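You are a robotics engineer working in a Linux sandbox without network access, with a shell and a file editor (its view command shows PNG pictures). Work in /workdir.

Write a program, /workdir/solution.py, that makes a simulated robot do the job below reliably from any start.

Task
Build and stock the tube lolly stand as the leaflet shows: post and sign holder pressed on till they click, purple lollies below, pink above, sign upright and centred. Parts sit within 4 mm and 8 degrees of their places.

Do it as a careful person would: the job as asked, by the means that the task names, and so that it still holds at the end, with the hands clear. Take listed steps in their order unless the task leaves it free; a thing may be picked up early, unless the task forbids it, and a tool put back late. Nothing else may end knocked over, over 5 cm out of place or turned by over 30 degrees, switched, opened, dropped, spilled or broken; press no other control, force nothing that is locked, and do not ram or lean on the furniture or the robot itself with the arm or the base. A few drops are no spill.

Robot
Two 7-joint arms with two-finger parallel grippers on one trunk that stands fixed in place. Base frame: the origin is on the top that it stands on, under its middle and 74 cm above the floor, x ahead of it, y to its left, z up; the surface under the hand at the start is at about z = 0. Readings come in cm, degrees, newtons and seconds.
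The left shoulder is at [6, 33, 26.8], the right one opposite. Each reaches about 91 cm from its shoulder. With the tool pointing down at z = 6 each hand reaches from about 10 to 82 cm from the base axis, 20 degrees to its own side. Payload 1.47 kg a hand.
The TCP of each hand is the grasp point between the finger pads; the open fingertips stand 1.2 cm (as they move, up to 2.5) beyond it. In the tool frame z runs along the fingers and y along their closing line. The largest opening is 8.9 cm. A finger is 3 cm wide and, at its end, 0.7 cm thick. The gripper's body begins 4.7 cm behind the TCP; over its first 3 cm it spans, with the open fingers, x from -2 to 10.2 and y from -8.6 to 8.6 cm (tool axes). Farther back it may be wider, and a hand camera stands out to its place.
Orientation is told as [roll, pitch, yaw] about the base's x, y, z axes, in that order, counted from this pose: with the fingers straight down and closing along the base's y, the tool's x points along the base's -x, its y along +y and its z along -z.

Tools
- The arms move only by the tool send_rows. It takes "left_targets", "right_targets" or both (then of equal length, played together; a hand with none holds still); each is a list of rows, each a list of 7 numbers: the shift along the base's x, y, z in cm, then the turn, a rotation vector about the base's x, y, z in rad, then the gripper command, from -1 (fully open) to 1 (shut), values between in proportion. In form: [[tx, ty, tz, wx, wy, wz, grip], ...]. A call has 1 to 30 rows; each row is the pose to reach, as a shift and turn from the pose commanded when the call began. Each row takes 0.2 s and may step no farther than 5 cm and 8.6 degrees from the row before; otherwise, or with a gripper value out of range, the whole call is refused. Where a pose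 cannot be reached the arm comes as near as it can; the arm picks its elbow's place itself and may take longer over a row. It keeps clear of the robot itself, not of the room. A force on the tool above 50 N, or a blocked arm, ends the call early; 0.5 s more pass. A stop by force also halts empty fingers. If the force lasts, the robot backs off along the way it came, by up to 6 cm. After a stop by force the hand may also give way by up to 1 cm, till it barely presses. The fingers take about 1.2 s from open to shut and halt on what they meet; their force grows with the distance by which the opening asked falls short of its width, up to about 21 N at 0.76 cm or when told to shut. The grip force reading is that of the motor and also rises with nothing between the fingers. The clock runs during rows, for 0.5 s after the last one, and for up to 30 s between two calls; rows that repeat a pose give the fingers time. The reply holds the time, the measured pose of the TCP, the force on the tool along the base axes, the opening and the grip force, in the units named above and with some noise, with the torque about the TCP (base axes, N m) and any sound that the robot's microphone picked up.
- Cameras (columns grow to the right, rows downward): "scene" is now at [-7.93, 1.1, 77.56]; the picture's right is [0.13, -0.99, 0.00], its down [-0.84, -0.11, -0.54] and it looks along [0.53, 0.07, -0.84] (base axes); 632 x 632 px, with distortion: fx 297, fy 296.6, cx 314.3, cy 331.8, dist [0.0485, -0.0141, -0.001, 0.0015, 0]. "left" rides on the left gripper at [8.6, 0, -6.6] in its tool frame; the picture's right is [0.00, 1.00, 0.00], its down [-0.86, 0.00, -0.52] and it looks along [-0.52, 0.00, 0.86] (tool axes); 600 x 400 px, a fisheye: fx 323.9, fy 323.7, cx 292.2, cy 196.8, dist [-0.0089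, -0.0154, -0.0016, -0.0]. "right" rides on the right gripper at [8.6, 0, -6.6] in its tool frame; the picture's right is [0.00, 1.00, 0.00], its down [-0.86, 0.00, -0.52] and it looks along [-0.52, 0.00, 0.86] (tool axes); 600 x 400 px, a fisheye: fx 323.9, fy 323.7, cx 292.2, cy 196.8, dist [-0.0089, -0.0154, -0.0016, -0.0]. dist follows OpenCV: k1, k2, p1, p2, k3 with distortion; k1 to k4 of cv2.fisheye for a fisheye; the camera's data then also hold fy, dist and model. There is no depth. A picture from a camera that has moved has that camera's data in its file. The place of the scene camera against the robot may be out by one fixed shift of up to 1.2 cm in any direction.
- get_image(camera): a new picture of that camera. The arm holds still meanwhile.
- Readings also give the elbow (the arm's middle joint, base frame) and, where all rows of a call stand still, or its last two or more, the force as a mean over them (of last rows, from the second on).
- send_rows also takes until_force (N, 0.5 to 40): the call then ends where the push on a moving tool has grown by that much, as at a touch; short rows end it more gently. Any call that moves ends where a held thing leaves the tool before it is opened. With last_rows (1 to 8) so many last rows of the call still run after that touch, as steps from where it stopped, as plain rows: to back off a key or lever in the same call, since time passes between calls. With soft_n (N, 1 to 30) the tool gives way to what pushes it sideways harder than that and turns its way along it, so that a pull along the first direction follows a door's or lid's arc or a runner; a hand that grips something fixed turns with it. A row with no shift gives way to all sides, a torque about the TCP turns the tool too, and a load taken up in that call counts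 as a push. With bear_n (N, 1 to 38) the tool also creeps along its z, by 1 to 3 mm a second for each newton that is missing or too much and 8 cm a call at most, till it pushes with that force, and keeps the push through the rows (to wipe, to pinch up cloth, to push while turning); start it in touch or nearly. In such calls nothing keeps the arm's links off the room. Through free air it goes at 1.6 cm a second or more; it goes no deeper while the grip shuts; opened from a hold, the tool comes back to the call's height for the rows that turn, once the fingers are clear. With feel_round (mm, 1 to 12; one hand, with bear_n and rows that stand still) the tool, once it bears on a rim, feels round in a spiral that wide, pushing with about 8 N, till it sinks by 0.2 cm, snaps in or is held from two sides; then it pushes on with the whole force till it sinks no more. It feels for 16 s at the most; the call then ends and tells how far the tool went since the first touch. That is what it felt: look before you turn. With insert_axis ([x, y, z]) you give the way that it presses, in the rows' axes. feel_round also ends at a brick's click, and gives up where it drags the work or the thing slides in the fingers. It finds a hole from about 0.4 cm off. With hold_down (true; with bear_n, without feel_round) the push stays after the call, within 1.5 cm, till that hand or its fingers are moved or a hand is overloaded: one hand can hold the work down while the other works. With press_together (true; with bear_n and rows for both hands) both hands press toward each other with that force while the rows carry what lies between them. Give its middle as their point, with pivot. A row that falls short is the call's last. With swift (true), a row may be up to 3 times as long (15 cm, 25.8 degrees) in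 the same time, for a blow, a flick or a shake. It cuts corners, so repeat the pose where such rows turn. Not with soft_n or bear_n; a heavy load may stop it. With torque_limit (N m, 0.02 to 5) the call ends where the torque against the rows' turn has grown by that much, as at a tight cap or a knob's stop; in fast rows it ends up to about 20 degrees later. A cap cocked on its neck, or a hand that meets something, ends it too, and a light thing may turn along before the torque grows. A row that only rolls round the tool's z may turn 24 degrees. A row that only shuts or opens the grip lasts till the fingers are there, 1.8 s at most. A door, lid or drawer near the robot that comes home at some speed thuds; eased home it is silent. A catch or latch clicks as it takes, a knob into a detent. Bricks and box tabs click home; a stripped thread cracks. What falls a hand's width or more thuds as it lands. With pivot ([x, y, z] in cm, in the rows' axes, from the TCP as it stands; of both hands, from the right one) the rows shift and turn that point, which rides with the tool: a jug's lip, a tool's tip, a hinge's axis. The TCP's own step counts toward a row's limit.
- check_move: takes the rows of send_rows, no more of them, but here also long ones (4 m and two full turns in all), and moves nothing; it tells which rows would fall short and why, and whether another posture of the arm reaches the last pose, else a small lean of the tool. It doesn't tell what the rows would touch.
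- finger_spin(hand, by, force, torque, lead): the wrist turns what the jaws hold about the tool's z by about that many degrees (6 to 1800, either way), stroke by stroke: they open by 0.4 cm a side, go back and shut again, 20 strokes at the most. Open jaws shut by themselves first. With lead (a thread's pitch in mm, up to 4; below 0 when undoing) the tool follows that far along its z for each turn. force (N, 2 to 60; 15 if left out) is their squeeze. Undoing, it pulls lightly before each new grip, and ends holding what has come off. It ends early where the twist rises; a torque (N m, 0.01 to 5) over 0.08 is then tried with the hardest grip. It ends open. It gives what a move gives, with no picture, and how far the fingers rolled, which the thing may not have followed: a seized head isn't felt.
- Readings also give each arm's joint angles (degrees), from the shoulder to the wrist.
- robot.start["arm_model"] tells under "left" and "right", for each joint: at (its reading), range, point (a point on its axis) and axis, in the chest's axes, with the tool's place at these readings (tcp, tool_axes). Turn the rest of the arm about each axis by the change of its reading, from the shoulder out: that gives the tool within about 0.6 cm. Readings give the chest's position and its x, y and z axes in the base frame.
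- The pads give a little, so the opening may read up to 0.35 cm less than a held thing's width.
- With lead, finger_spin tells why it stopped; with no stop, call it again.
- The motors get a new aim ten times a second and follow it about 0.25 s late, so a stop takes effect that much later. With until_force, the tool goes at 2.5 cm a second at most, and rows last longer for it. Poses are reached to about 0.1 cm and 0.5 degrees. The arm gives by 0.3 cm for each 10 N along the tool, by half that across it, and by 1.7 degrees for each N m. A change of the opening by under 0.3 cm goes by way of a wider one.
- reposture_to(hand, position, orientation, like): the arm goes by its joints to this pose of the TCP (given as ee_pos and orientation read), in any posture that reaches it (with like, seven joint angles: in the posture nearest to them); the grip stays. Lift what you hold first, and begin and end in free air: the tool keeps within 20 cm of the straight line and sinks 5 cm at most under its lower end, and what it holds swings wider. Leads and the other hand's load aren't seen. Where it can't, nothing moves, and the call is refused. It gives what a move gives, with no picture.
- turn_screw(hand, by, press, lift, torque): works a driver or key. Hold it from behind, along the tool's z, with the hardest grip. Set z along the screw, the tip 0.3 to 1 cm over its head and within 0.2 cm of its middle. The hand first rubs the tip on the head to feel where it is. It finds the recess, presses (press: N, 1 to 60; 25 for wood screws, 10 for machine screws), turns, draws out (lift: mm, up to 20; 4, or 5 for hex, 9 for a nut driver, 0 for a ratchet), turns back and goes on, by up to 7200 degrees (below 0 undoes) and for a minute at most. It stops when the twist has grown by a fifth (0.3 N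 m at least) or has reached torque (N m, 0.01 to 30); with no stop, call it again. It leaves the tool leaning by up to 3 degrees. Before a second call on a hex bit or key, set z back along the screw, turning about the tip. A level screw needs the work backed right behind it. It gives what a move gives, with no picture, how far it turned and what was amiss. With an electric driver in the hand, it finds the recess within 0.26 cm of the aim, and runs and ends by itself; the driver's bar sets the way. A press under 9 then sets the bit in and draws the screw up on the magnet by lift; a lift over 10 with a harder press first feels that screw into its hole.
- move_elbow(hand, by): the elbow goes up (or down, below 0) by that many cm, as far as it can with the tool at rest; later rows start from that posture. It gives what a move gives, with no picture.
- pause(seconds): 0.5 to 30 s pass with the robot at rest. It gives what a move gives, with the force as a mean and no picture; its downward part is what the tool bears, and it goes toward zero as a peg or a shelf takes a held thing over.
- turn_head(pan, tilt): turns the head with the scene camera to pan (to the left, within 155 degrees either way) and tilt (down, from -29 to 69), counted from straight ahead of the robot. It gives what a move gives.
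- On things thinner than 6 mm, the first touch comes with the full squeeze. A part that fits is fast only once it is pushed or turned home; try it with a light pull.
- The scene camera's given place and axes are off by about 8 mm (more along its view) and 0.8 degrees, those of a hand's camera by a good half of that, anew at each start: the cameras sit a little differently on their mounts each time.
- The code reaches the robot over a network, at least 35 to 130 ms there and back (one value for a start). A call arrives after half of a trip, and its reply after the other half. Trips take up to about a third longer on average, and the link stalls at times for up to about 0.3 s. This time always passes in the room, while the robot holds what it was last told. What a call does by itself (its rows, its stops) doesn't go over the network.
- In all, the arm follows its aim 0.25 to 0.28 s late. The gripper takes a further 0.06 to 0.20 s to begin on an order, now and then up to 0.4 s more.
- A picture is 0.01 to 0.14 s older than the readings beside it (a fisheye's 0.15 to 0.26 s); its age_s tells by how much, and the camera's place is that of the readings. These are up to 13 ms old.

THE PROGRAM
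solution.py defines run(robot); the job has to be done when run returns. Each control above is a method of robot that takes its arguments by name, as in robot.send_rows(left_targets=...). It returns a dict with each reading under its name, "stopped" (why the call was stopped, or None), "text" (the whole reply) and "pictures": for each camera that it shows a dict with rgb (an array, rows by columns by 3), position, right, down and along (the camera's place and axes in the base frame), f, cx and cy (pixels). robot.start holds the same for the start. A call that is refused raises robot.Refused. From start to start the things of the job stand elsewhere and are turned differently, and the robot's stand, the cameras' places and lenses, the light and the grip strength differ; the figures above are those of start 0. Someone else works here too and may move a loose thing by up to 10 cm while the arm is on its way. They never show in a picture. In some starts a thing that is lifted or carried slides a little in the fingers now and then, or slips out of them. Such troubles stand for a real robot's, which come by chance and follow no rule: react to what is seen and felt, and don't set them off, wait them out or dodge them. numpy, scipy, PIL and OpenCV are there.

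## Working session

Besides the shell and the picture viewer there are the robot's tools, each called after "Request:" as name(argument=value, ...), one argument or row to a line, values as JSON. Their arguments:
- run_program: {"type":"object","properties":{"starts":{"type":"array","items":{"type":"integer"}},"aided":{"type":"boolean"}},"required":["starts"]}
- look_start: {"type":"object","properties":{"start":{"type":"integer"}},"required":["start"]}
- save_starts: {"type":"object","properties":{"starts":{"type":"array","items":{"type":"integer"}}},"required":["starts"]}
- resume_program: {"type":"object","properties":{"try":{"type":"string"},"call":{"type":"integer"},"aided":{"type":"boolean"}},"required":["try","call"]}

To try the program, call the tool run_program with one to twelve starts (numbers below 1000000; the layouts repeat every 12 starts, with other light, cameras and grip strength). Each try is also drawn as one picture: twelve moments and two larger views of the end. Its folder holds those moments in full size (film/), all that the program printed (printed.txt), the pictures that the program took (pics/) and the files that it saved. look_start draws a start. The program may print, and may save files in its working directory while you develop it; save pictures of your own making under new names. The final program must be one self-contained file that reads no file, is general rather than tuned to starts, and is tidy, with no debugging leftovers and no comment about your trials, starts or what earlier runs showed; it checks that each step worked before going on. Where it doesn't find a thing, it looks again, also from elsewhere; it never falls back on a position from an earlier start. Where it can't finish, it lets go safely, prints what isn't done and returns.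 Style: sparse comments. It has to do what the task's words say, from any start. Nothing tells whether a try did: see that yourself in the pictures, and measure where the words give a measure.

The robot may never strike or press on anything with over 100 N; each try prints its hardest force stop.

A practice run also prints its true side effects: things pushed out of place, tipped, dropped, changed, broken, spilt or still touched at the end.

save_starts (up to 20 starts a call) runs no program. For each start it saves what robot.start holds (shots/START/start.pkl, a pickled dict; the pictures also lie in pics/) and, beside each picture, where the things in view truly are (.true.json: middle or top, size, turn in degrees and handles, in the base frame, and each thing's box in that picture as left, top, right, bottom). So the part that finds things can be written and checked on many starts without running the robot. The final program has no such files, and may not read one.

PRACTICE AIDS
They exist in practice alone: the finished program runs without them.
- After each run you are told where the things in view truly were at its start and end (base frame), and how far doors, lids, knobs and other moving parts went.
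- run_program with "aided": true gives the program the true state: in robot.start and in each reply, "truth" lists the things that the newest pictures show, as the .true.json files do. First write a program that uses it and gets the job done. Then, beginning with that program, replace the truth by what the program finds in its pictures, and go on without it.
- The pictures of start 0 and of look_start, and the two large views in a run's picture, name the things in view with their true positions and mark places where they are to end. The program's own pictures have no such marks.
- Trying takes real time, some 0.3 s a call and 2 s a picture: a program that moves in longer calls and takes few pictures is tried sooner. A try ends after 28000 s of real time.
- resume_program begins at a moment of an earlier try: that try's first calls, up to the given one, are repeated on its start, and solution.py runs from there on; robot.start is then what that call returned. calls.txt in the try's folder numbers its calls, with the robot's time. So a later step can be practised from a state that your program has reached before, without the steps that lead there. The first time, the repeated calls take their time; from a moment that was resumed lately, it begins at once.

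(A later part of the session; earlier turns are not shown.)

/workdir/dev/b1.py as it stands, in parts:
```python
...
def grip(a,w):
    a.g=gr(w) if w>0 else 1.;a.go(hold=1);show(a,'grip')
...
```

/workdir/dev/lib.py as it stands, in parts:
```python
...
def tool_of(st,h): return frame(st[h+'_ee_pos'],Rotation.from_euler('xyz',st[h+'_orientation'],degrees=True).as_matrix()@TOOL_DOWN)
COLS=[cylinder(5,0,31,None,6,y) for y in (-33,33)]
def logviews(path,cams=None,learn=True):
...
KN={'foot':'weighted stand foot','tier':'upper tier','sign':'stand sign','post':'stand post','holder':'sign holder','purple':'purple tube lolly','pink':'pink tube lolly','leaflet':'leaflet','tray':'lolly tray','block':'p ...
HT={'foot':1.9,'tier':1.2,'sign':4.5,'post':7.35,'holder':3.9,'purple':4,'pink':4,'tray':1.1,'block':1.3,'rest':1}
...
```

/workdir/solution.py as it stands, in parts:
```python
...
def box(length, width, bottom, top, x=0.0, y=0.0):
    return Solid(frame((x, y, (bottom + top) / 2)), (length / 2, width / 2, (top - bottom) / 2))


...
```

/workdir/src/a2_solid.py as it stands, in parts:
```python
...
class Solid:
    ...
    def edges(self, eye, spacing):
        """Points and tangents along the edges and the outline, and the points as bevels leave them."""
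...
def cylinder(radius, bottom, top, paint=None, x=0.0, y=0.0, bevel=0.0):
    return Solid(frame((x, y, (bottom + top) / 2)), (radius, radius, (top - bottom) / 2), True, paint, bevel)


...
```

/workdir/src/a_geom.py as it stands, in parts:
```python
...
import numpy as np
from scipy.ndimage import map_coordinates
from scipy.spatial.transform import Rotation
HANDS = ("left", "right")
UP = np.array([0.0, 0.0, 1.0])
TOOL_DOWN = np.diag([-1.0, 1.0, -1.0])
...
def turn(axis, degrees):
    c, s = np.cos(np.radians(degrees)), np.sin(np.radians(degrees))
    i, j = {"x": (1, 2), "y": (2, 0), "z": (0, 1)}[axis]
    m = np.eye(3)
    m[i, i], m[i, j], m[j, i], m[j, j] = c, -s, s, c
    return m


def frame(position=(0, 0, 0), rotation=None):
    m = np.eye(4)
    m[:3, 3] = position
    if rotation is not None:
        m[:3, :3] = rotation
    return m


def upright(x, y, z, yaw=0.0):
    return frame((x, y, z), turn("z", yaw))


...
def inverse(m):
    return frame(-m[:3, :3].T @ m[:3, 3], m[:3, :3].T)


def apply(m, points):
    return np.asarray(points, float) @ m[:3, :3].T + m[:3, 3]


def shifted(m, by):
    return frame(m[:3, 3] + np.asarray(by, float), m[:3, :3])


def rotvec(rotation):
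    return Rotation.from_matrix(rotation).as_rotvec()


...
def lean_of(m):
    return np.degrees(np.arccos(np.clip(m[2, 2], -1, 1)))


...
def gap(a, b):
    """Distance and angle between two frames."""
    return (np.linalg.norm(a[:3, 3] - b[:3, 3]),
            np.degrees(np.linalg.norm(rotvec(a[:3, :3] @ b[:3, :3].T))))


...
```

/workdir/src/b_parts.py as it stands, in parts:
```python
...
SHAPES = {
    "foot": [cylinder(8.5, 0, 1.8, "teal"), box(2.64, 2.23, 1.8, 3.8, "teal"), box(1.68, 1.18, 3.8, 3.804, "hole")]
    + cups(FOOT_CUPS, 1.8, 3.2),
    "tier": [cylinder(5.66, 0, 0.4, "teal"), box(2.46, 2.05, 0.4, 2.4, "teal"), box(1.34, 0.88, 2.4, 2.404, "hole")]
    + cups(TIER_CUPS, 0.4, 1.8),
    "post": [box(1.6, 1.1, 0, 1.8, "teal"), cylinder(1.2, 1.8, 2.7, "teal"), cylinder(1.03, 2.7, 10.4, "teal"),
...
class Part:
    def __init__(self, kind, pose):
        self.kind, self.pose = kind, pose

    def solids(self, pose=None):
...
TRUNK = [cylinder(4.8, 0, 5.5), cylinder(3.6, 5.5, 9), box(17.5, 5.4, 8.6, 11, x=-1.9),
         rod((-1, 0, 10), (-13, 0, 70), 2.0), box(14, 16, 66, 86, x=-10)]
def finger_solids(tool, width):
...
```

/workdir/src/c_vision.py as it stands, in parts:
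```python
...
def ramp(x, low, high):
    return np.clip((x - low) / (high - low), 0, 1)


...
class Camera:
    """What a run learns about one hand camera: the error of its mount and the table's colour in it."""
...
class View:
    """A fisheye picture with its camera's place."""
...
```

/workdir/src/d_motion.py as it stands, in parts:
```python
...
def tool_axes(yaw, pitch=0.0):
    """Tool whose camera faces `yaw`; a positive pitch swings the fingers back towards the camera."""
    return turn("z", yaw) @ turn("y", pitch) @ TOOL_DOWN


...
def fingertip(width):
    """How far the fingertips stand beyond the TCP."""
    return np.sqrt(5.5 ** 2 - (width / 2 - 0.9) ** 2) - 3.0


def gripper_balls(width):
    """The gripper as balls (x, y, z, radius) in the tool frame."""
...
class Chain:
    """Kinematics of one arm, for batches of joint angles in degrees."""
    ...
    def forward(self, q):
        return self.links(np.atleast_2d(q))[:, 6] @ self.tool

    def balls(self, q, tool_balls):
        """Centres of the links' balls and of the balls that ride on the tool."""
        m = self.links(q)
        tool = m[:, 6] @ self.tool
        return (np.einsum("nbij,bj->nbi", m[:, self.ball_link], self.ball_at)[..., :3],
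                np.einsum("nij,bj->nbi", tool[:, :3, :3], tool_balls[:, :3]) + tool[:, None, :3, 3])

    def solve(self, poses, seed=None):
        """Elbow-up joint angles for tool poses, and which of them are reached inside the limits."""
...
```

```bash
cd /workdir && cat dev/lib.py dev/rec.py; cat /tmp/sv.py; cat tabl.py
```

```text
import glob,pickle,time,os
for _f in sorted(glob.glob('/workdir/src/*.py'),key=lambda f:f.replace('a_','a0')): exec(compile(open(_f).read(),_f,'exec'))
np.set_printoptions(precision=2,suppress=True,linewidth=170)
def tool_of(st,h): return frame(st[h+'_ee_pos'],Rotation.from_euler('xyz',st[h+'_orientation'],degrees=True).as_matrix()@TOOL_DOWN)
COLS=[cylinder(5,0,31,None,6,y) for y in (-33,33)]
def logviews(path,cams=None,learn=True):
    log=pickle.load(open('/workdir/runs/'+path+'/log.pkl','rb'));out=[];last=log[0][2]
    cams=cams or {h:Camera() for h in HANDS}
    for i,(n,k,r) in enumerate(log):
        if isinstance(r,dict) and 'clock' in r: last=r
        if n=='get_image':
            h=k['camera'];T=tool_of(last,h)
            v=View(r['pictures'][h],cams[h],finger_solids(T,last[h+'_width'])+COLS+TRUNK);v.hand=h;v.truth=r.get('truth');v.call=i;v.state=last;v.tool=T;out.append(v)
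            if learn and len(out)<=13: v.learn_table()
    return out
KN={'foot':'weighted stand foot','tier':'upper tier','sign':'stand sign','post':'stand post','holder':'sign holder','purple':'purple tube lolly','pink':'pink tube lolly','leaflet':'leaflet','tray':'lolly tray','block':'parts block','rest':'sign rest'}
HT={'foot':1.9,'tier':1.2,'sign':4.5,'post':7.35,'holder':3.9,'purple':4,'pink':4,'tray':1.1,'block':1.3,'rest':1}
def centre(kind,pose): return apply(pose,(9.65,0,13.3) if kind=='leaflet' else (0,0,HT[kind]))
def truths(V,kind):
    T={}
    for v in V:
        for t in v.truth or []:
            if KN[kind] in t['name']: T[tuple(t['centre'])]=t
    return list(T.values())
def err(V,kind,pose):
    c=centre(kind,pose);T=truths(V,kind)
    if not T: return None
    t=min(T,key=lambda t:np.linalg.norm(c-t['centre']))
    return np.r_[c-t['centre'],0 if kind in('purple','pink') else wrap(yaw_of(pose)-t['yaw']+(90 if kind=='leaflet' else 0),90 if kind=='tray' else 180),lean_of(pose)-t['tilt']]
def bgr(v,gain=1.4): return np.ascontiguousarray((255*(v.rgb[...,::-1]/255.)**(1/gain)).astype(np.uint8))
def tile(ims,cols,out):
    H=max(i.shape[0] for i in ims);W=max(i.shape[1] for i in ims)
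    ims=[np.pad(i,((0,H-i.shape[0]),(0,W-i.shape[1]),(0,0))) for i in ims]
    while len(ims)%cols: ims.append(ims[0]*0)
    cv2.imwrite('/workdir/pics/'+out,np.vstack([np.hstack(ims[i:i+cols]) for i in range(0,len(ims),cols)]))
def draw(v,kind,pose,others=(),size=380,pad=12,gain=1.4,marks=True):
    e=Edges(v,kind,pose,2,others);pts=e.expected if len(e.expected) else v.project(pose[:3,3])[None]
    c=(pts.max(0)+pts.min(0))/2;r=(pts.max(0)-pts.min(0)).max()/2+pad;s=size/(2*r)
    M=np.array([[-s,0,size/2+s*c[0]],[0,-s,size/2+s*c[1]]]);im=cv2.warpAffine(bgr(v,gain),M,(size,size),flags=cv2.INTER_CUBIC)
    if marks:
      for p,f,w,o in zip(e.expected,e.found,e.weight,e.outline):
        P=lambda p:tuple(int(x) for x in np.round((M@np.r_[p,1])*16))
        cv2.circle(im,P(p),20,((0,255,0) if o else (255,255,0)) if w>.3 else (0,0,255),-1,cv2.LINE_AA,4)
        if w>.3: cv2.line(im,P(p),P(f),(255,0,255),1,cv2.LINE_AA,4)
    return im
def ortho(v,o,ex,ey,w,h,s=40,grid=1.,gain=1.5):
    a=np.arange(w[0]*s,w[1]*s)/s;b=np.arange(h[1]*s,h[0]*s,-1)/s
    P=np.array(o,float)+a[None,:,None]*np.array(ex,float)+b[:,None,None]*np.array(ey,float)
    uv=v.project(P).astype(np.float32);im=cv2.remap(bgr(v,gain),uv[...,0],uv[...,1],cv2.INTER_CUBIC);ov=im.copy()
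    for x in np.arange(np.ceil(w[0]/grid)*grid,w[1],grid):
        u=int(round((x-w[0])*s));cv2.line(ov,(u,0),(u,im.shape[0]),(255,0,0),1);[cv2.putText(i,'%g'%x,(u+1,10),0,.35,(0,255,255)) for i in (im,ov)]
    for y in np.arange(np.ceil(h[0]/grid)*grid,h[1],grid):
        u=int(round((h[1]-y)*s));cv2.line(ov,(0,u),(im.shape[1],u),(255,0,0),1);[cv2.putText(i,'%g'%y,(0,u-1),0,.35,(0,255,255)) for i in (im,ov)]
    return cv2.addWeighted(im,.75,ov,.25,0)


# ---- development recorder
import pickle as _pk, time as _tm
class _Rec:
    def __init__(s, robot):
        s._r=robot; s.start=robot.start; s.Refused=robot.Refused; s.log=[('start',{},robot.start)]; s._t={}
        s._note(robot.start)
    def _note(s,r):
        if r.get('truth'): s.truth=r['truth']
    def __getattr__(s,name):
        f=getattr(s._r,name)
        def call(**k):
            try: r=f(**k)
            except s.Refused as e:
                s.log.append((name,k,str(e))); print('   [refused %s: %s]'%(name,str(e)[:200])); raise
            s.log.append((name,k,r)); s._note(r)
            extra=[l for l in r['text'].split('\n') if not l.startswith(('left','right','chest','head','clock','taken'))]
            if extra or r['stopped']: print('   [%d %s stopped=%s %s]'%(len(s.log)-1,name,r['stopped'],extra))
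            return r
        return call
_run=run
def run(robot):
    rec=_Rec(robot); t=_tm.time(); c=_tm.process_time()
    globals()['REC']=rec
    try: _run(rec)
    finally:
        for n,k,r in rec.log:
            if isinstance(r,dict) and n=='start': r['pictures'].pop('scene',None)
        _pk.dump(rec.log,open('log.pkl','wb'))
        print('real %.0f s, cpu %.0f s'%(_tm.time()-t,_tm.process_time()-c))
def rpy(m): return Rotation.from_matrix(m[:3,:3]@TOOL_DOWN).as_euler('xyz',degrees=True).tolist()
def run(robot):
    C={h:Chain(robot.start,h) for h in HANDS}
    def jump(h,P):
        q,ok=C[h].solve([P])
        try: r=robot.reposture_to(hand=h,position=P[:3,3].tolist(),orientation=rpy(P),like=q[0].tolist())
        except robot.Refused: return
        if np.abs(q[0]-r[h+'_joint angles']).max()>15: print(q.round(),r[h+'_joint angles'])
    rows={h+'_targets':[[0,0,(38-robot.start[h+'_ee_pos'][2])*(i+1)/6,0,0,0,-1] for i in range(6)] for h in HANDS}
    robot.send_rows(**rows)
    park={'left':frame((36,42,38),tool_axes(180)),'right':frame((38,-33,38),tool_axes(180))}
    jump('right',park['right']);jump('left',park['left'])
    V={'left':[((24,38,0),180,5,46),((14,46,0),-140,8,44),((40,42,0),-90,12,46),((46,16,5),20,0,46),((38,8,0),-90,5,48),((14,15,0),-130,5,46),((22,8,0),180,5,46)],
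       'right':[((22,-32,0),180,5,46),((40,-38,0),-90,0,46),((46,-12,5),-20,0,46),((36,-8,0),90,5,48),((14,-16,0),165,-8,50),((22,-4,0),180,5,46)]}
    for h in HANDS:
        for t,y,p,d in V[h]:
            jump(h,viewpoint(t,y,p,d));robot.get_image(camera=h)
        jump(h,park[h])
import json,sys
for s in sys.argv[1:]:
    T={}
    for c in ['scene','left','right']:
        for t in json.load(open(f'shots/{s}/pics/000_{c}.true.json'))['things']:
            T[(t['name'],tuple(t['centre']))]=t
    print('---',s)
    for k,t in sorted(T.items()): print('  ',t['name'],t['centre'],t['size'],t['yaw'],t['tilt'],t['foot_top_z'], {a:b for a,b in t.items() if a not in ('name','centre','size','yaw','tilt','foot_top_z','box')} or '')
```

```bash
cd /workdir && python3 tabl.py 0 1 7; ls runs; ls pics | head -80
```

```text
--- 0
   grape lolly tray [33.0, 39.0, 1.1] [13.5, 14.0, 2.2] -90.0 0 [0.0, 2.2] 
   leaflet [59.6, 10.8, 13.3] [42.0, 19.3, 26.5] -90.0 0 [0.0, 26.5] 
   pink tube lolly [14.6, -18.0, 4.0] [2.2, 2.2, 8.0] 124.0 0 [0.0, 8.0] 
   pink tube lolly [20.2, -16.9, 4.0] [2.2, 2.2, 8.0] 93.0 0 [0.0, 8.0] 
   pink tube lolly [31.0, -16.5, 4.0] [2.2, 2.2, 8.0] 3.0 0 [0.0, 8.0] 
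   pink tube lolly [37.7, -36.1, 4.0] [2.2, 2.2, 8.0] -101.0 0 [0.0, 8.0] 
   purple tube lolly [22.3, 19.3, 4.0] [2.2, 2.2, 8.0] 115.0 0 [0.0, 8.0] 
   purple tube lolly [30.7, 51.3, 4.0] [2.2, 2.2, 8.0] -66.0 0 [0.0, 8.0] 
   purple tube lolly [46.8, 28.1, 4.0] [2.2, 2.2, 8.0] 18.0 0 [0.0, 8.0] 
   purple tube lolly [48.6, 39.6, 4.0] [2.2, 2.2, 8.0] -71.0 0 [0.0, 8.0] 
   sign holder [3.4, 17.2, 3.9] [4.0, 1.6, 7.8] -92.0 0 [0.0, 7.8] 
   stand post [19.4, 11.4, 8.2] [2.7, 2.7, 14.7] -108.0 0 [0.8, 15.5] 
   stand sign [20.5, -8.8, 5.1] [11.0, 0.3, 9.0] -68.0 0 [0.6, 9.6] 
   strawberry lolly tray [33.0, -25.0, 1.1] [13.5, 14.0, 2.2] -90.0 0 [0.0, 2.2] 
   upper tier [35.0, 17.2, 1.2] [11.4, 11.4, 2.4] 46.0 0 [0.0, 2.4] 
   weighted stand foot [36.8, -4.1, 1.9] [17.2, 17.2, 3.8] 82.0 0 [0.0, 3.8] 
--- 1
   grape lolly tray [33.0, 39.0, 1.1] [13.5, 14.0, 2.2] -90.0 0 [0.0, 2.2] 
   leaflet [57.8, 14.1, 13.3] [42.0, 19.3, 26.5] -91.0 0 [0.0, 26.5] 
   pink tube lolly [26.5, -16.5, 4.0] [2.2, 2.2, 8.0] -11.0 0 [0.0, 8.0] 
   pink tube lolly [29.3, -22.8, 4.4] [2.2, 2.2, 8.0] -167.0 0 [0.4, 8.4] 
   pink tube lolly [35.5, -33.9, 4.4] [2.2, 2.2, 8.0] 132.0 0 [0.4, 8.4] 
   pink tube lolly [48.2, -19.1, 4.0] [2.2, 2.2, 8.0] -57.0 0 [0.0, 8.0] 
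   purple tube lolly [6.8, 12.1, 4.0] [2.2, 2.2, 8.0] 19.0 0 [0.0, 8.0] 
   purple tube lolly [13.8, 43.5, 4.0] [2.2, 2.2, 8.0] 22.0 0 [0.0, 8.0] 
   purple tube lolly [19.4, 18.9, 4.0] [2.2, 2.2, 8.0] 9.0 0 [0.0, 8.0] 
   purple tube lolly [38.9, 50.4, 4.0] [2.2, 2.2, 8.0] 110.0 0 [0.0, 8.0] 
   sign holder [23.6, -4.0, 0.8] [4.0, 1.6, 7.8] 176.0 92 [-0.2, 1.7] 
   sign rest [29.3, -8.9, 1.0] [8.0, 5.0, 2.0] -123.0 0 [0.0, 2.0] 
   stand post [20.3, 10.2, 8.2] [2.7, 2.7, 14.7] -83.0 0 [0.8, 15.5] 
   stand sign [29.3, -8.8, 5.1] [11.0, 0.3, 9.0] -123.0 0 [0.6, 9.6] 
   upper tier [34.1, 23.3, 1.2] [11.4, 11.4, 2.4] -98.0 0 [0.0, 2.4] 
   weighted stand foot [35.8, 6.4, 1.9] [17.2, 17.2, 3.8] -90.0 0 [0.0, 3.8] 
--- 7
   grape lolly tray [35.8, 39.4, 1.1] [13.5, 14.0, 2.2] -91.0 0 [0.0, 2.2] 
   leaflet [61.0, 4.2, 13.3] [42.0, 19.3, 26.5] -90.0 0 [0.0, 26.5] 
   pink tube lolly [14.9, -13.5, 4.0] [2.2, 2.2, 8.0] -56.0 0 [0.0, 8.0] 
   pink tube lolly [20.8, -11.9, 4.0] [2.2, 2.2, 8.0] 109.0 0 [0.0, 8.0] 
   pink tube lolly [27.2, 1.0, 4.0] [2.2, 2.2, 8.0] 80.0 0 [0.0, 8.0] 
   pink tube lolly [27.4, -12.5, 4.0] [2.2, 2.2, 8.0] -94.0 0 [0.0, 8.0] 
   purple tube lolly [9.9, 25.6, 4.0] [2.2, 2.2, 8.0] -162.0 0 [0.0, 8.0] 
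   purple tube lolly [32.0, 54.0, 4.0] [2.2, 2.2, 8.0] -80.0 0 [0.0, 8.0] 
   purple tube lolly [39.2, 38.0, 4.4] [2.2, 2.2, 8.0] 35.0 0 [0.4, 8.4] 
   purple tube lolly [51.6, 37.8, 4.0] [2.2, 2.2, 8.0] 59.0 0 [0.0, 8.0] 
   sign holder [24.3, 8.5, 1.7] [4.0, 1.6, 7.8] -58.0 81 [-0.9, 4.3] 
   stand post [16.8, 20.1, 8.2] [2.7, 2.7, 14.7] -60.0 0 [0.8, 15.5] 
   stand sign [13.3, 2.7, 5.1] [11.0, 0.3, 9.0] -98.0 0 [0.6, 9.6] 
   strawberry lolly tray [33.0, -25.0, 1.1] [13.5, 14.0, 2.2] -90.0 0 [0.0, 2.2] 
   upper tier [38.0, 22.4, 1.2] [11.4, 11.4, 2.4] 177.0 0 [0.0, 2.4] 
   weighted stand foot [39.5, 4.4, 1.9] [17.2, 17.2, 3.8] -3.0 0 [0.0, 3.8] 
002_start1
003_start0
004_start0
005_start0
006_start0
006_start1
006_start10
006_start11
006_start2
006_start3
006_start4
006_start5
006_start6
006_start7
006_start8
006_start9
a.png
b.png
ov0.png
ov1.png
```

View /workdir/start0/pics/000_scene.png

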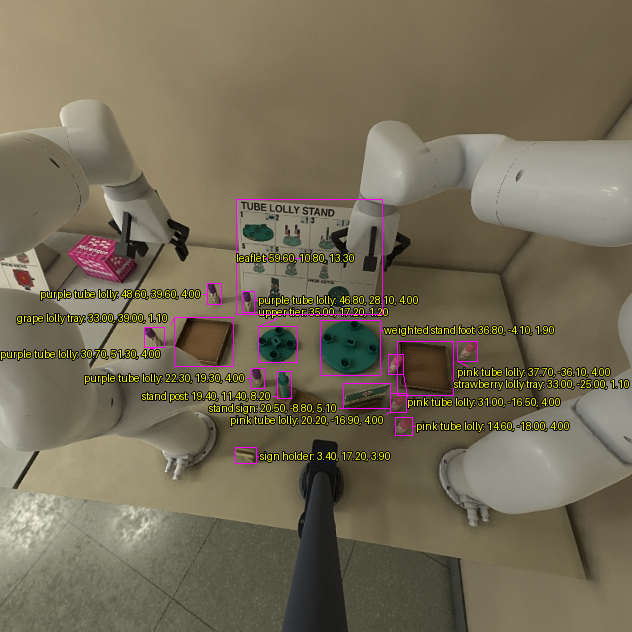

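```bash
cd /workdir && cat > src/e_arm.py <<'EOF'


# ---------------------------------------------------------------- moving

class Setback(Exception):
    """A step went wrong; the state of things has to be looked at again."""


class Table:
    """The things found so far, and the room round them."""

    def __init__(self):
        self.parts, self.columns = [], []

    def all(self, kind):
        return [p for p in self.parts if p.kind == kind]

    def solids(self, but=()):
        return [s for p in self.parts if p not in but for s in p.solids() if s.paint != "hole"]

    def walls(self):
        """Nothing is known beyond the outermost things, so that counts as wall."""
        places = np.array([p.pose[:3, 3] for p in self.parts] + [(60, -42, 0), (60, 55, 0)])
        right, left, back = places[:, 1].min() - 4, places[:, 1].max() + 5, places[:, 0].max() + 7
        return [box(300, 100, 0, 150, y=right - 50), box(300, 100, 0, 22, y=left + 50), box(100, 300, 0, 150, x=back + 50)]


def least_gap(solids, centres, radii, enough=8.0):
    """For each row of balls, its distance from the nearest solid."""
    least = np.full(len(centres), enough)
    for solid in solids:
        rough = np.abs(centres - solid.pose[:3, 3]) - np.abs(solid.pose[:3, :3]) @ solid.half
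        rows, balls = np.nonzero(rough.max(-1) - radii < least[:, None])
        np.minimum.at(least, rows, solid.distance(centres[rows, balls]) - radii[balls])
    return least


def outline_points(kind):
    points = np.vstack([s.edges(np.array([40.0, 3, 5]), 1.5)[0] for s in SHAPES[kind] if s.paint != "hole"])
    return points[np.unique(np.round(points / 0.8), axis=0, return_index=True)[1]]


class Link:
    """Calls the robot and keeps its latest readings."""

    def __init__(self, robot):
        self.robot, self.state, self.clicks = robot, robot.start, 0

    def call(self, name, **arguments):
        try:
            reply = getattr(self.robot, name)(**arguments)
        except self.robot.Refused as why:
            raise Setback(f"{name} was refused: {why}")
        if "clock" in reply:
            self.state = reply
            self.clicks += "click" in reply["text"].lower()
        return reply


class Arm:
    WIDEST = 8.9

    def __init__(self, link, hand, table):
        self.link, self.hand, self.table = link, hand, table
        self.chain, self.camera = Chain(link.state, hand), Camera()
        self.other, self.grip, self.held, self.hold = None, -1.0, None, None
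        self.rest = frame((34, -self.chain.sense * 0 + self.chain.shoulder[1] * 1.05, 38), tool_axes(180))

    def reading(self, name):
        return np.array(self.link.state[f"{self.hand}_{name}"], float)

    @property
    def tool(self):
        return frame(self.reading("ee_pos"),
                     Rotation.from_euler("xyz", self.reading("orientation"), degrees=True).as_matrix() @ TOOL_DOWN)

    @property
    def joints(self):
        return self.reading("joint angles")

    @property
    def width(self):
        return float(self.reading("width"))

    def load(self):
        """The held part as balls in the tool frame."""
        points = apply(self.hold, outline_points(self.held.kind)) if self.held else np.zeros((0, 3))
        return np.c_[points, np.full(len(points), 0.1)]

    def body(self):
        """The arm's links and gripper as they stand now: ball centres and radii."""
        balls = np.vstack([gripper_balls(self.width), self.load()])
        links, tool = self.chain.balls(self.joints[None], balls)
        return np.vstack([links[0], tool[0]]), np.r_[Chain.LINKS[:, 4], balls[:, 3]]

    def tool_gap(self, poses, balls, but=()):
        """Room round the gripper at these poses. Fingertips may come nearer to things than the rest."""
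        poses = np.asarray(poses).reshape(-1, 4, 4)
        centres = np.einsum("nij,bj->nbi", poses[:, :3, :3], balls[:, :3]) + poses[:, None, :3, 3]
        radii = balls[:, 3] + 0.25 * np.maximum(balls[:, 3] - 0.7, 0)
        room = self.table.solids((*but, self.held)) + self.table.walls() + TRUNK
        return np.minimum(least_gap(room, centres, radii), (centres[..., 2] - radii).min(1) + 0.3)

    def link_gap(self, q, balls, alone=False):
        """Room round the links at these joint angles, and between this arm and itself or the other."""
        links, tool = self.chain.balls(q, balls)
        radii = Chain.LINKS[:, 4]
        least = least_gap(self.table.solids([self.held]) + TRUNK, links[:, 5:], radii[5:]) - 1
        least = np.minimum(least, least_gap(self.table.walls(), links[:, 12:], radii[12:]))
        least = np.minimum(least, (links[:, 5:, 2] - radii[5:]).min(1) - 1)
        big = (balls[:, 3] > 0.9) | (np.arange(len(balls)) % 4 == 0)
        outer, outer_radii = np.concatenate([links[:, 15:], tool[:, big]], 1), np.r_[radii[15:], balls[big, 3]]
        least = np.minimum(least, least_gap(self.table.columns, outer, outer_radii) - 0.7)
        own = np.linalg.norm(outer[:, :, None] - links[:, None, :6], axis=-1) - outer_radii[:, None] - radii[:6]
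        least = np.minimum(least, own.min((1, 2)) - 0.7)
        if not alone:
            centres, sizes = self.other.body()
            keep = (sizes > 0.9) | (np.arange(len(sizes)) % 4 == 0)
            mine, my_radii = np.concatenate([links[:, 6:15], outer], 1), np.r_[radii[6:15], outer_radii]
            apart = cdist(mine.reshape(-1, 3), centres[keep]) - sizes[keep]
            least = np.minimum(least, (apart.min(1).reshape(len(q), -1) - my_radii).min(1) - 2)
        return least

    def rows(self, rows, **options):
        reply = self.link.call("send_rows", **{f"{self.hand}_targets": [[*map(float, r), self.grip] for r in rows]}, **options)
        self.check_hold()
        return reply

    def check_hold(self):
        if self.held:
            self.held.pose = self.tool @ self.hold
            if self.width < self.held_width - max(0.2, 0.25 * self.held_width):
                part, self.held = self.held, None
                part.lost = True
                raise Setback(f"the {part.kind} slipped out of the fingers")

    def glide(self, goal, step=2.5, **options):
        """Straight to a pose. Returns why the move was stopped, if it was."""
        while True:
            start = self.tool
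            distance, angle = gap(start, goal)
            count = max(1, int(np.ceil(max(distance / step, angle / min(7.5, 3 * step)))))
            whole = np.r_[goal[:3, 3] - start[:3, 3], rotvec(goal[:3, :3] @ start[:3, :3].T)]
            stopped = self.rows([whole * (i + 1) / count for i in range(min(count, 30))], **options)["stopped"]
            if stopped or count <= 30 or gap(self.tool, goal)[0] > distance - 5 * step:
                return stopped

    def reach(self, goal, step=2.5, within=0.3, **options):
        """Straight to a pose through free air, and there to within so many cm."""
        for _ in range(4):
            distance, angle = gap(self.tool, goal)
            if distance < within and angle < 8 * within:
                return
            stopped = self.glide(goal, step, **options)
            if stopped:
                raise Setback(f"the {self.hand} hand was stopped on its way: {stopped}")
        distance, angle = gap(self.tool, goal)
        if distance > within + 0.15 or angle > 8 * within + 1:
            raise Setback(f"the {self.hand} hand fell short by {distance:.1f} cm and {angle:.0f} degrees")

    def open_to(self, width):
        self.held, self.grip = None, float(np.clip(1 - 2 * width / self.WIDEST, -1, 1))
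        self.rows([np.zeros(6)] * 2)

    def hop(self, q):
        """By the joints, in stretches short enough to stay near the straight line."""
        start = self.joints
        for pieces in range(1, 7):
            places = self.chain.forward(np.linspace(start, q, 6 * pieces + 1))[:, :3, 3]
            bows = np.vstack([places[i:i + 7] - np.linspace(places[i], places[i + 6], 7) for i in range(0, 6 * pieces, 6)])
            if np.linalg.norm(bows, axis=1).max() < 12 and bows[:, 2].min() > -3:
                break
        for stop in np.linspace(start, q, pieces + 1)[1:]:
            pose = self.chain.forward(stop)[0]
            angles = Rotation.from_matrix(pose[:3, :3] @ TOOL_DOWN).as_euler("xyz", degrees=True)
            reply = self.link.call("reposture_to", hand=self.hand, position=pose[:3, 3].tolist(),
                                   orientation=angles.tolist(), like=stop.tolist())
            self.check_hold()
            if reply["stopped"] or gap(self.tool, pose)[0] > 2:
                raise Setback(f"the {self.hand} arm did not get to its posture: {reply['stopped']}")

    def route(self, goal):
        """A way up, across by the joints and down to the goal that has room; None if there is none."""
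        balls, here = np.vstack([gripper_balls(self.width), self.load()]), self.tool

        def room(q):
            return np.minimum(self.tool_gap(self.chain.forward(q), balls), self.link_gap(q, balls))

        def climb(pose, seed):
            """Poses on the way up from a pose, straight or along the tool, with their joint angles."""
            found = []
            for way in [UP] + [-pose[:3, 2]] * (pose[2, 2] > -0.97):
                poses = [shifted(pose, way * h) for h in range(0, 33, 2)]
                q, fine = self.chain.solve(poses, seed)
                gaps = room(q)
                fine = np.logical_and.accumulate(fine & (gaps > min(gaps[0] - 0.1, 0.8)))
                fine[0] |= seed is not None
                found += [(2 * i, poses[i], q[i], gaps[i]) for i in range(0, 17, 2) if fine[i]]
            return found

        best = None
        pairs = itertools.product(climb(here, self.joints), climb(goal, None))
        for a, b in sorted(pairs, key=lambda p: max(p[0][0], p[1][0]) + 0.3 * (p[0][0] + p[1][0])):
            if min(a[3], b[3]) > (best[0] if best else 1.0):
                least = room(np.linspace(a[2], b[2], 3 + int(np.abs(b[2] - a[2])[:6].max() / 3 + abs(b[2] - a[2])[6] / 12))).min()
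                if least > (best[0] if best else 1.0):
                    best = (least, a[1], b[2])
                    if least > 3:
                        break
        return best

    def travel(self, goal, within=0.3, by_rest=True):
        distance, angle = gap(self.tool, goal)
        if distance > 0.5 or angle > 2:
            route = self.route(goal)
            if route is None:
                if not by_rest:
                    raise Setback(f"no free way for the {self.hand} arm")
                self.other.travel(self.other.rest, by_rest=False)
                self.travel(self.rest, by_rest=False)
                return self.travel(goal, within, False)
            self.reach(route[1], within=1.0)
            self.hop(route[2])
        self.reach(goal, within=within)

    def look(self):
        picture = self.link.call("get_image", camera=self.hand)["pictures"][self.hand]
        centres, radii = self.other.body()
        limbs = [cylinder(r, z - r, z + r, None, x, y) for (x, y, z), r in zip(centres, radii) if r > 2]
        screens = finger_solids(self.tool, self.width) + finger_solids(self.other.tool, self.other.width)
        return View(picture, self.camera, screens + limbs + self.table.columns + TRUNK)
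EOF
sed -i 's/from scipy.ndimage import map_coordinates/from scipy.spatial.distance import cdist/' src/a_geom.py
sed -i 's/frame((34, -self.chain.sense \* 0 + self.chain.shoulder\[1\] \* 1.05, 38)/frame((36, self.chain.shoulder[1], 38)/' src/e_arm.py
python3 - <<'EOF'
import re
p='/workdir/src/b_parts.py';s=open(p).read()
s=s.replace("        self.kind, self.pose = kind, pose\n","        self.kind, self.pose, self.lost = kind, pose, False\n")
open(p,'w').write(s)
EOF
python3 - <<'EOF'
import pickle
log=pickle.load(open('/workdir/runs/006_start0/log.pkl','rb'))
for n,k,r in log[:6]:
    print(n,{a:(b if len(str(b))<100 else '...') for a,b in k.items()}); print(r.get('text','')[:900] if isinstance(r,dict) else r); print(list(r.keys()))
print(log[4][2]['truth'][:2])
EOF
```

```text
start {}
clock: 0.0
left_ee_pos: [40.97, 42.57, 27.62]
left_orientation: [0.0, 0.0, 0.0]
left_contact_force: [0.3, -0.6, -0.1]
left_moment: [0.05, -0.04, 0.03]
left_width: 8.87
left_grip_force: 0.1
left_joint angles: [-31.9, -23.2, 14.3, 130.9, 5.9, 71.7, 159.4]
left_elbow: [0.92, 28.4, 55.76]
right_ee_pos: [46.03, -4.8, 25.64]
right_orientation: [0.0, 0.0, 0.0]
right_contact_force: [0.2, 0.3, 0.1]
right_moment: [-0.01, 0.0, 0.01]
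right_width: 8.87
right_grip_force: 0.0
right_joint angles: [27.3, 2.8, 8.0, 108.9, -0.4, 68.3, -144.5]
right_elbow: [11.83, -29.22, 55.93]
chest position: [0.0, 0.0, 26.8]
chest axes: [[1.0, 0.0, 0.0], [0.0, 1.0, 0.0], [0.0, 0.0, 1.0]]
head pan, tilt: [7.7, 57.5]
['stopped', 'text', 'clock', 'left_ee_pos', 'left_orientation', 'left_contact_force', 'left_moment', 'left_width', 'left_grip_force', 'left_joint angles', 'left_elbow', 'right_ee_pos', 'right_orientation', 'right_contact_force', 'right_moment', 'right_width', 'right_grip_force', 'right_joint angles', 'right_elbow', 'chest position', 'chest axes', 'head pan, tilt', 'truth', 'pictures', 'arm_model']
send_rows {'left_targets': '...', 'right_targets': '...'}
clock: 1.9
left_ee_pos: [40.99, 42.52, 38.08]
left_orientation: [0.0, 0.0, 0.0]
left_contact_force: [0.3, 0.4, -0.2]
left_moment: [-0.04, -0.02, -0.01]
left_width: 8.87
left_grip_force: 0.1
left_joint angles: [-32.5, -22.1, 13.3, 113.0, 5.0, 88.6, 159.8]
left_elbow: [1.44, 28.7, 56.17]
right_ee_pos: [45.95, -4.72, 37.95]
right_orientation: [0.0, 0.0, 0.0]
right_contact_force: [0.0, 0.3, -0.4]
right_moment: [-0.01, 0.01, 0.01]
right_width: 8.87
right_grip_force: 0.1
right_joint angles: [27.0, 3.4, 8.6, 88.1, -0.5, 88.6, -144.4]
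right_elbow: [11.7, -29.25, 55.84]
left joints allow a turn about the tool's z of: [360.0, -20.0]
right joints allow a turn about the tool's z of: [320.0, -30.0]
chest position: [0.0, 0.0, 26.8]
chest axes: [[1.0, 0.0, 0.0], [0.0, 1.0, 0.0], [0.0, 0.0, 1.0]]
head pan, tilt: [7.7, 57.5]
['stopped', 'text', 'clock', 'left_ee_pos', 'left_orientation', 'left_contact_force', 'left_moment', 'left_width', 'left_grip_force', 'left_joint angles', 'left_elbow', 'right_ee_pos', 'right_orientation', 'right_contact_force', 'right_moment', 'right_width', 'right_grip_force', 'right_joint angles', 'right_elbow', "left joints allow a turn about the tool's z of", "right joints allow a turn about the tool's z of", 'chest position', 'chest axes', 'head pan, tilt', 'truth', 'pictures']
reposture_to {'hand': 'right', 'position': [38.0, -33.0, 38.0], 'orientation': [0.0, 0.0, 180.0], 'like': '...'}
clock: 5.5
left_ee_pos: [41.0, 42.49, 38.09]
left_orientation: [0.0, 0.0, 0.0]
left_contact_force: [0.2, 0.5, -0.6]
left_moment: [0.03, -0.01, 0.02]
left_width: 8.87
left_grip_force: 0.0
left_joint angles: [-32.5, -22.1, 13.3, 113.0, 5.0, 88.6, 159.8]
left_elbow: [1.44, 28.7, 56.17]
right_ee_pos: [37.94, -33.04, 38.0]
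right_orientation: [0.0, 0.1, -179.9]
right_contact_force: [0.3, 0.0, 0.7]
right_moment: [0.0, 0.01, 0.02]
right_width: 8.87
right_grip_force: 0.1
right_joint angles: [-0.6, -29.6, 0.4, 119.5, 0.2, 90.0, -0.4]
right_elbow: [-3.89, -32.8, 55.07]
chest position: [0.0, 0.0, 26.8]
chest axes: [[1.0, 0.0, 0.0], [0.0, 1.0, 0.0], [0.0, 0.0, 1.0]]
head pan, tilt: [7.7, 57.5]
['stopped', 'text', 'clock', 'left_ee_pos', 'left_orientation', 'left_contact_force', 'left_moment', 'left_width', 'left_grip_force', 'left_joint angles', 'left_elbow', 'right_ee_pos', 'right_orientation', 'right_contact_force', 'right_moment', 'right_width', 'right_grip_force', 'right_joint angles', 'right_elbow', 'chest position', 'chest axes', 'head pan, tilt', 'truth', 'pictures']
reposture_to {'hand': 'left', 'position': [36.0, 42.0, 38.0], 'orientation': [0.0, 0.0, 180.0], 'like': '...'}
clock: 9.8
left_ee_pos: [36.02, 41.98, 37.98]
left_orientation: [-0.2, 0.1, -179.7]
left_contact_force: [-0.1, -1.7, -0.6]
left_moment: [-0.05, 0.03, -0.04]
left_width: 8.87
left_grip_force: 0.1
left_joint angles: [-15.3, -30.9, -0.9, 120.4, -0.6, 90.3, -15.7]
left_elbow: [-4.35, 30.15, 54.89]
right_ee_pos: [37.97, -33.01, 38.01]
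right_orientation: [0.0, 0.1, -179.7]
right_contact_force: [0.7, -0.2, -0.3]
right_moment: [-0.01, -0.03, 0.02]
right_width: 8.87
right_grip_force: 0.0
right_joint angles: [-0.6, -29.5, 0.4, 119.4, 0.2, 90.1, -0.5]
right_elbow: [-3.89, -32.8, 55.07]
chest position: [0.0, 0.0, 26.8]
chest axes: [[1.0, 0.0, 0.0], [0.0, 1.0, 0.0], [0.0, 0.0, 1.0]]
head pan, tilt: [7.7, 57.5]
['stopped', 'text', 'clock', 'left_ee_pos', 'left_orientation', 'left_contact_force', 'left_moment', 'left_width', 'left_grip_force', 'left_joint angles', 'left_elbow', 'right_ee_pos', 'right_orientation', 'right_contact_force', 'right_moment', 'right_width', 'right_grip_force', 'right_joint angles', 'right_elbow', 'chest position', 'chest axes', 'head pan, tilt', 'truth', 'pictures']
reposture_to {'hand': 'left', 'position': [36.31722272696581, 38.0, 33.949460609983724], 'orientation': [0.0, 5.000000000000007, 180.0], 'like': '...'}
clock: 10.8
left_ee_pos: [36.35, 37.99, 33.9]
left_orientation: [0.0, 4.8, 179.8]
left_contact_force: [-0.3, -0.2, 0.1]
left_moment: [0.0, -0.03, 0.0]
left_width: 8.87
left_grip_force: 0.2
left_joint angles: [-9.6, -37.5, -0.3, 132.7, 0.7, 80.1, -10.0]
left_elbow: [-7.63, 30.78, 53.16]
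right_ee_pos: [37.97, -33.01, 38.01]
right_orientation: [0.0, 0.0, -179.7]
right_contact_force: [-0.9, 0.0, 0.2]
right_moment: [0.0, -0.01, 0.01]
right_width: 8.87
right_grip_force: 0.1
right_joint angles: [-0.6, -29.5, 0.4, 119.4, 0.2, 90.1, -0.5]
right_elbow: [-3.89, -32.8, 55.07]
chest position: [0.0, 0.0, 26.8]
chest axes: [[1.0, 0.0, 0.0], [0.0, 1.0, 0.0], [0.0, 0.0, 1.0]]
head pan, tilt: [7.7, 57.5]
['stopped', 'text', 'clock', 'left_ee_pos', 'left_orientation', 'left_contact_force', 'left_moment', 'left_width', 'left_grip_force', 'left_joint angles', 'left_elbow', 'right_ee_pos', 'right_orientation', 'right_contact_force', 'right_moment', 'right_width', 'right_grip_force', 'right_joint angles', 'right_elbow', 'chest position', 'chest axes', 'head pan, tilt', 'truth', 'pictures']
get_image {'camera': 'left'}
taken
['stopped', 'text', 'taken', 'truth', 'pictures']
[{'name': 'weighted stand foot', 'centre': [36.8, -4.1, 1.9], 'size': [17.2, 17.2, 3.8], 'yaw': 82.0, 'tilt': 0, 'foot_top_z': [0.0, 3.8]}, {'name': 'upper tier', 'centre': [35.0, 17.2, 1.2], 'size': [11.4, 11.4, 2.4], 'yaw': 46.0, 'tilt': 0, 'foot_top_z': [0.0, 2.4]}]
```

```bash
cd /workdir && cat > src/f_plan.py <<'EOF'


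# ---------------------------------------------------------------- choosing grasps

LOLLIES = ("purple", "pink")

# Height of the gripped spot, how far the fingertips go past it, the width there, and the turn of the jaws about the part.
GRIPS = {
    "purple": [(6.6, 1.3, 2.12, 0)],
    "pink": [(6.6, 1.3, 2.12, 0)],
    "post": [(12.2, 1.3, 0.83, 0), (8.6, 1.0, 2.06, 0), (8.6, 1.0, 2.06, 90)],
    "tier": [(1.9, 0.8, 2.05, 0)],
    "holder": [(6.9, 1.3, 1.6, 0), (6.9, 1.3, 4.0, 90)],
    "sign": [(7.6, 1.4, 0.3, 0)],
}


class Grasp:
    """A way for one arm to take a part: the tool's pose in the part's frame, and the openings."""

    def __init__(self, arm, kind, grip, pitch, depth):
        height, _, self.width, yaw = grip
        axes = tool_axes(yaw, pitch)
        self.arm, self.kind = arm, kind
        self.pose = frame(height * UP + axes[:, 2] * (depth - fingertip(self.width)), axes)
        self.opening = self.width + (0.6 if kind == "tier" else 1.6)
        self.cost = abs(pitch) / 15 + (pitch > 0) * 0.2 + 3 * GRIPS[kind].index(grip) + 2 * (grip[1] - depth)


def likenesses(kind):
    """Turns that leave a part as it is."""
    return [upright(0, 0, 0, yaw) for yaw in range(0, 360, 15 if kind in LOLLIES else 180)]


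def backed(pose, by):
    return pose @ frame((0, 0, -by))


def pose_costs(arm, poses, opening, but):
    """What speaks against each tool pose: little room on the way in and out, or joints near their limits."""
    balls = gripper_balls(opening)
    costs = np.full(len(poses), np.inf)
    gaps = np.min([arm.tool_gap([backed(p, by) for p in poses], balls, but) for by in (0, 2, 5)], 0)
    own = [s for part in but for s in part.solids()]
    if own:
        centres = np.array([apply(p, balls[:, :3]) for p in poses])
        gaps = np.minimum(gaps, least_gap(own, centres[:, balls[:, 3] > 0.9], balls[balls[:, 3] > 0.9, 3]) + 0.3)
    alive = np.nonzero(gaps > 0.25)[0]
    if len(alive):
        ways = [[poses[i], backed(poses[i], 7), shifted(poses[i], 7 * UP)] for i in alive]
        q, fine = arm.chain.solve(ways)
        room = arm.link_gap(q, balls, alone=True).reshape(-1, 3).min(1)
        q, fine = q.reshape(-1, 3, 7), fine.reshape(-1, 3).all(1)
        fine &= (room > 0.5) & (np.ptp(q, axis=1).max(1) < 45)
        slack = np.minimum(q - arm.chain.limits[:, 0], arm.chain.limits[:, 1] - q).min((1, 2))
        strain = 2 * ramp(-slack, -35, -8) + 2 * ramp(-np.abs(q[..., 5]).min(1), -30, -8) + np.abs(q[:, 0, 6]) / 400
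        crowding = 4 * ramp(-gaps[alive], -1.5, -0.25) + ramp(-gaps[alive], -4, -1.5) + 2 * ramp(-room, -4, -0.5)
        stretch = np.linalg.norm([poses[i][:2, 3] - arm.chain.shoulder[:2] for i in alive], axis=1)
        costs[alive] = np.where(fine, strain + crowding + 2 * ramp(stretch, 45, 75), np.inf)
    return costs


def best_turn(arm, kind, places, in_part, opening, but):
    """The cheapest of the tool poses that hold a part at one of `places`: its cost, and the part's pose."""
    turned = [place @ same for place in places for same in likenesses(kind)]
    costs = pose_costs(arm, [t @ in_part for t in turned], opening, but)
    return costs.min(), turned[costs.argmin()]


def plan_grasp(arms, part, goals, support=()):
    """The grasp that suits both where a part is and where it has to go."""
    lying = lean_of(part.pose) > 30
    pitches = (-45, 45, -55, 55, -35, 35, -65, 65) if lying else (0, -15, 15, -30, 30, -45, 45)
    grasps = [Grasp(arm, part.kind, grip, pitch, depth) for arm in arms for grip in GRIPS[part.kind] for pitch in pitches
              for depth in ((grip[1], 0.0, -0.5, -0.9, -1.3) if lying else grip[1:2])]
    best, least = None, np.inf
    for grasp in sorted(grasps, key=lambda g: g.cost):
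        if grasp.cost >= least:
            break
        cost, source = best_turn(grasp.arm, part.kind, [part.pose], grasp.pose, grasp.opening, [part])
        if grasp.cost + cost < least:
            cost += best_turn(grasp.arm, part.kind, goals, grasp.pose, grasp.width + 0.8, [part, *support])[0]
            if grasp.cost + cost < least:
                best, least = grasp, grasp.cost + cost
                best.source, best.total = source, least
    return best
EOF
cat > dev/fake.py <<'EOF'
import json,pickle
def truth_parts(s):
    V=logviews('006_start%d'%s,learn=False);T={}
    for v in V:
        for t in v.truth or []: T[(t['name'],tuple(t['centre']))]=t
    for c in ['scene','left','right']:
        for t in json.load(open(f'/workdir/shots/{s}/pics/000_{c}.true.json'))['things']: T[(t['name'],tuple(t['centre']))]=t
    out=[]
    for t in T.values():
        k=[k for k in KN if KN[k] in t['name']]
        if not k: continue
        k=k[0];c=np.array(t['centre'])
        if k=='leaflet': P=upright(c[0]-9.65,c[1],0,t['yaw']+90)
        else:
            P=upright(*c,t['yaw'])
            if t['tilt']>30: P=LYING[s](c)
            P=P@frame((0,0,-HT[k]))
        out.append(Part(k,P))
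    return out
LYING={1:lambda c:frame(c,turn('z',176)@turn('x',-92)),7:lambda c:frame(c,turn('z',-58)@turn('y',-81))}
class Fake:
    class Refused(Exception): pass
    def __init__(s,n):
        s.start=pickle.load(open('/workdir/shots/%d/start.pkl'%n,'rb'));s.C={h:Chain(s.start,h) for h in HANDS};s.st=dict(s.start);s.calls=0
    def put(s,h,q):
        P=s.C[h].forward(q)[0];s.st=dict(s.st);s.st.update({h+'_joint angles':list(q),h+'_ee_pos':P[:3,3],h+'_orientation':Rotation.from_matrix(P[:3,:3]@TOOL_DOWN).as_euler('xyz',degrees=True),'text':'','stopped':None})
    def send_rows(s,**k):
        s.calls+=1
        for h in HANDS:
            if h+'_targets' in k:
                P=tool_of(s.st,h);q=np.array(s.st[h+'_joint angles'],float)
                for r in k[h+'_targets']:
                    q=s.C[h].solve([frame(P[:3,3]+r[:3],cv2.Rodrigues(np.array(r[3:6]))[0]@P[:3,:3])],q)[0][0]
                s.put(h,q)
                s.st[h+'_width']=max((1-r[6])*4.45,getattr(s,'w',0))
        return s.st
    def reposture_to(s,hand,position,orientation,like):
        s.calls+=1;s.put(hand,np.array(like));return s.st
EOF
cat > /tmp/t1.py <<'EOF'
exec(open('/workdir/dev/lib.py').read());exec(open('/workdir/dev/fake.py').read())
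import sys
for s in map(int,sys.argv[1:]):
    R=Fake(s);L=Link(R);T=Table();T.parts=truth_parts(s);T.columns=COLS
    A=[Arm(L,h,T) for h in HANDS];A[0].other,A[1].other=A[1],A[0]
    foot=T.all('foot')[0];t0=time.time();print('--',s,[k for k in KN if not T.all(k)])
    for a in A: a.travel(a.rest)
    def do(part,goals,support):
        t=time.time();g=plan_grasp(A,part,goals,support)
        if g is None: print('  NO PLAN',part.kind,part.pose[:3,3]);part.pose=goals[0];return
        a=g.arm;tp=time.time()-t;P=g.source@g.pose;R.w=0
        try:
            a.open_to(g.opening);a.travel(backed(P,6));a.reach(P);part.pose=g.source;a.held=part;a.hold=inverse(g.pose);a.held_width=g.width;R.w=g.width;a.grip=1
            a.reach(shifted(P,3*UP))
            c,goal=best_turn(a,part.kind,goals,g.pose,g.width+.8,[part,*support]);Q=goal@g.pose
            a.travel(shifted(Q,(5 if part.kind=='tier' else 3)*UP));a.reach(Q);R.w=0;a.open_to(g.width+.8);a.reach(backed(Q,4));a.travel(a.rest)
        except Setback as e: print('  SETBACK',e);part.pose=goals[0];a.held=None;R.put(a.hand,a.chain.solve([a.rest])[0][0])
        if g.total>3 or len(sys.argv)<3: print('  %s %s %s cost %.1f pitch %.0f w %.1f  t %.1f %.1f'%(part.kind,g.source[:3,3],a.hand,g.total,lean_of(g.pose@frame(rotation=TOOL_DOWN)),g.width,tp,time.time()-t))
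    for p,c in zip(T.all('purple'),FOOT_CUPS): do(p,[foot.pose@frame((*c,1.8))],[])
    do(T.all('post')[0],[foot.pose@frame((0,0,2))],[])
    do(T.all('tier')[0],[foot.pose@frame((0,0,12.7))],T.all('post'))
    do(T.all('holder')[0],[foot.pose@frame((0,0,15.1))],[])
    for p,c in zip(T.all('pink'),TIER_CUPS): do(p,[foot.pose@frame((*c,13.1))],[])
    do(T.all('sign')[0],[foot.pose@frame((0,0,21.3))],[])
    print('  total %.0f s, calls %d'%(time.time()-t0,R.calls))
EOF
python3 /tmp/t1.py 0
```

```text
-- 0 []Traceback (most recent call last):
  File "/tmp/t1.py", line 7, in <module>
    for a in A: a.travel(a.rest)
                ~~~~~~~~^^^^^^^^
  File "/workdir/src/e_arm.py", line 215, in travel
    route = self.route(goal)
  File "/workdir/src/e_arm.py", line 202, in route
    pairs = itertools.product(climb(here, self.joints), climb(goal, None))
                              ~~~~~^^^^^^^^^^^^^^^^^^^
  File "/workdir/src/e_arm.py", line 192, in climb
    for way in [UP] + [-pose[:3, 2]] * (pose[2, 2] > -0.97):
                      ~~~~~~~~~~~~~~~^~~~~~~~~~~~~~~~~~~~~~
TypeError: can't multiply sequence by non-int of type 'numpy.bool'
```

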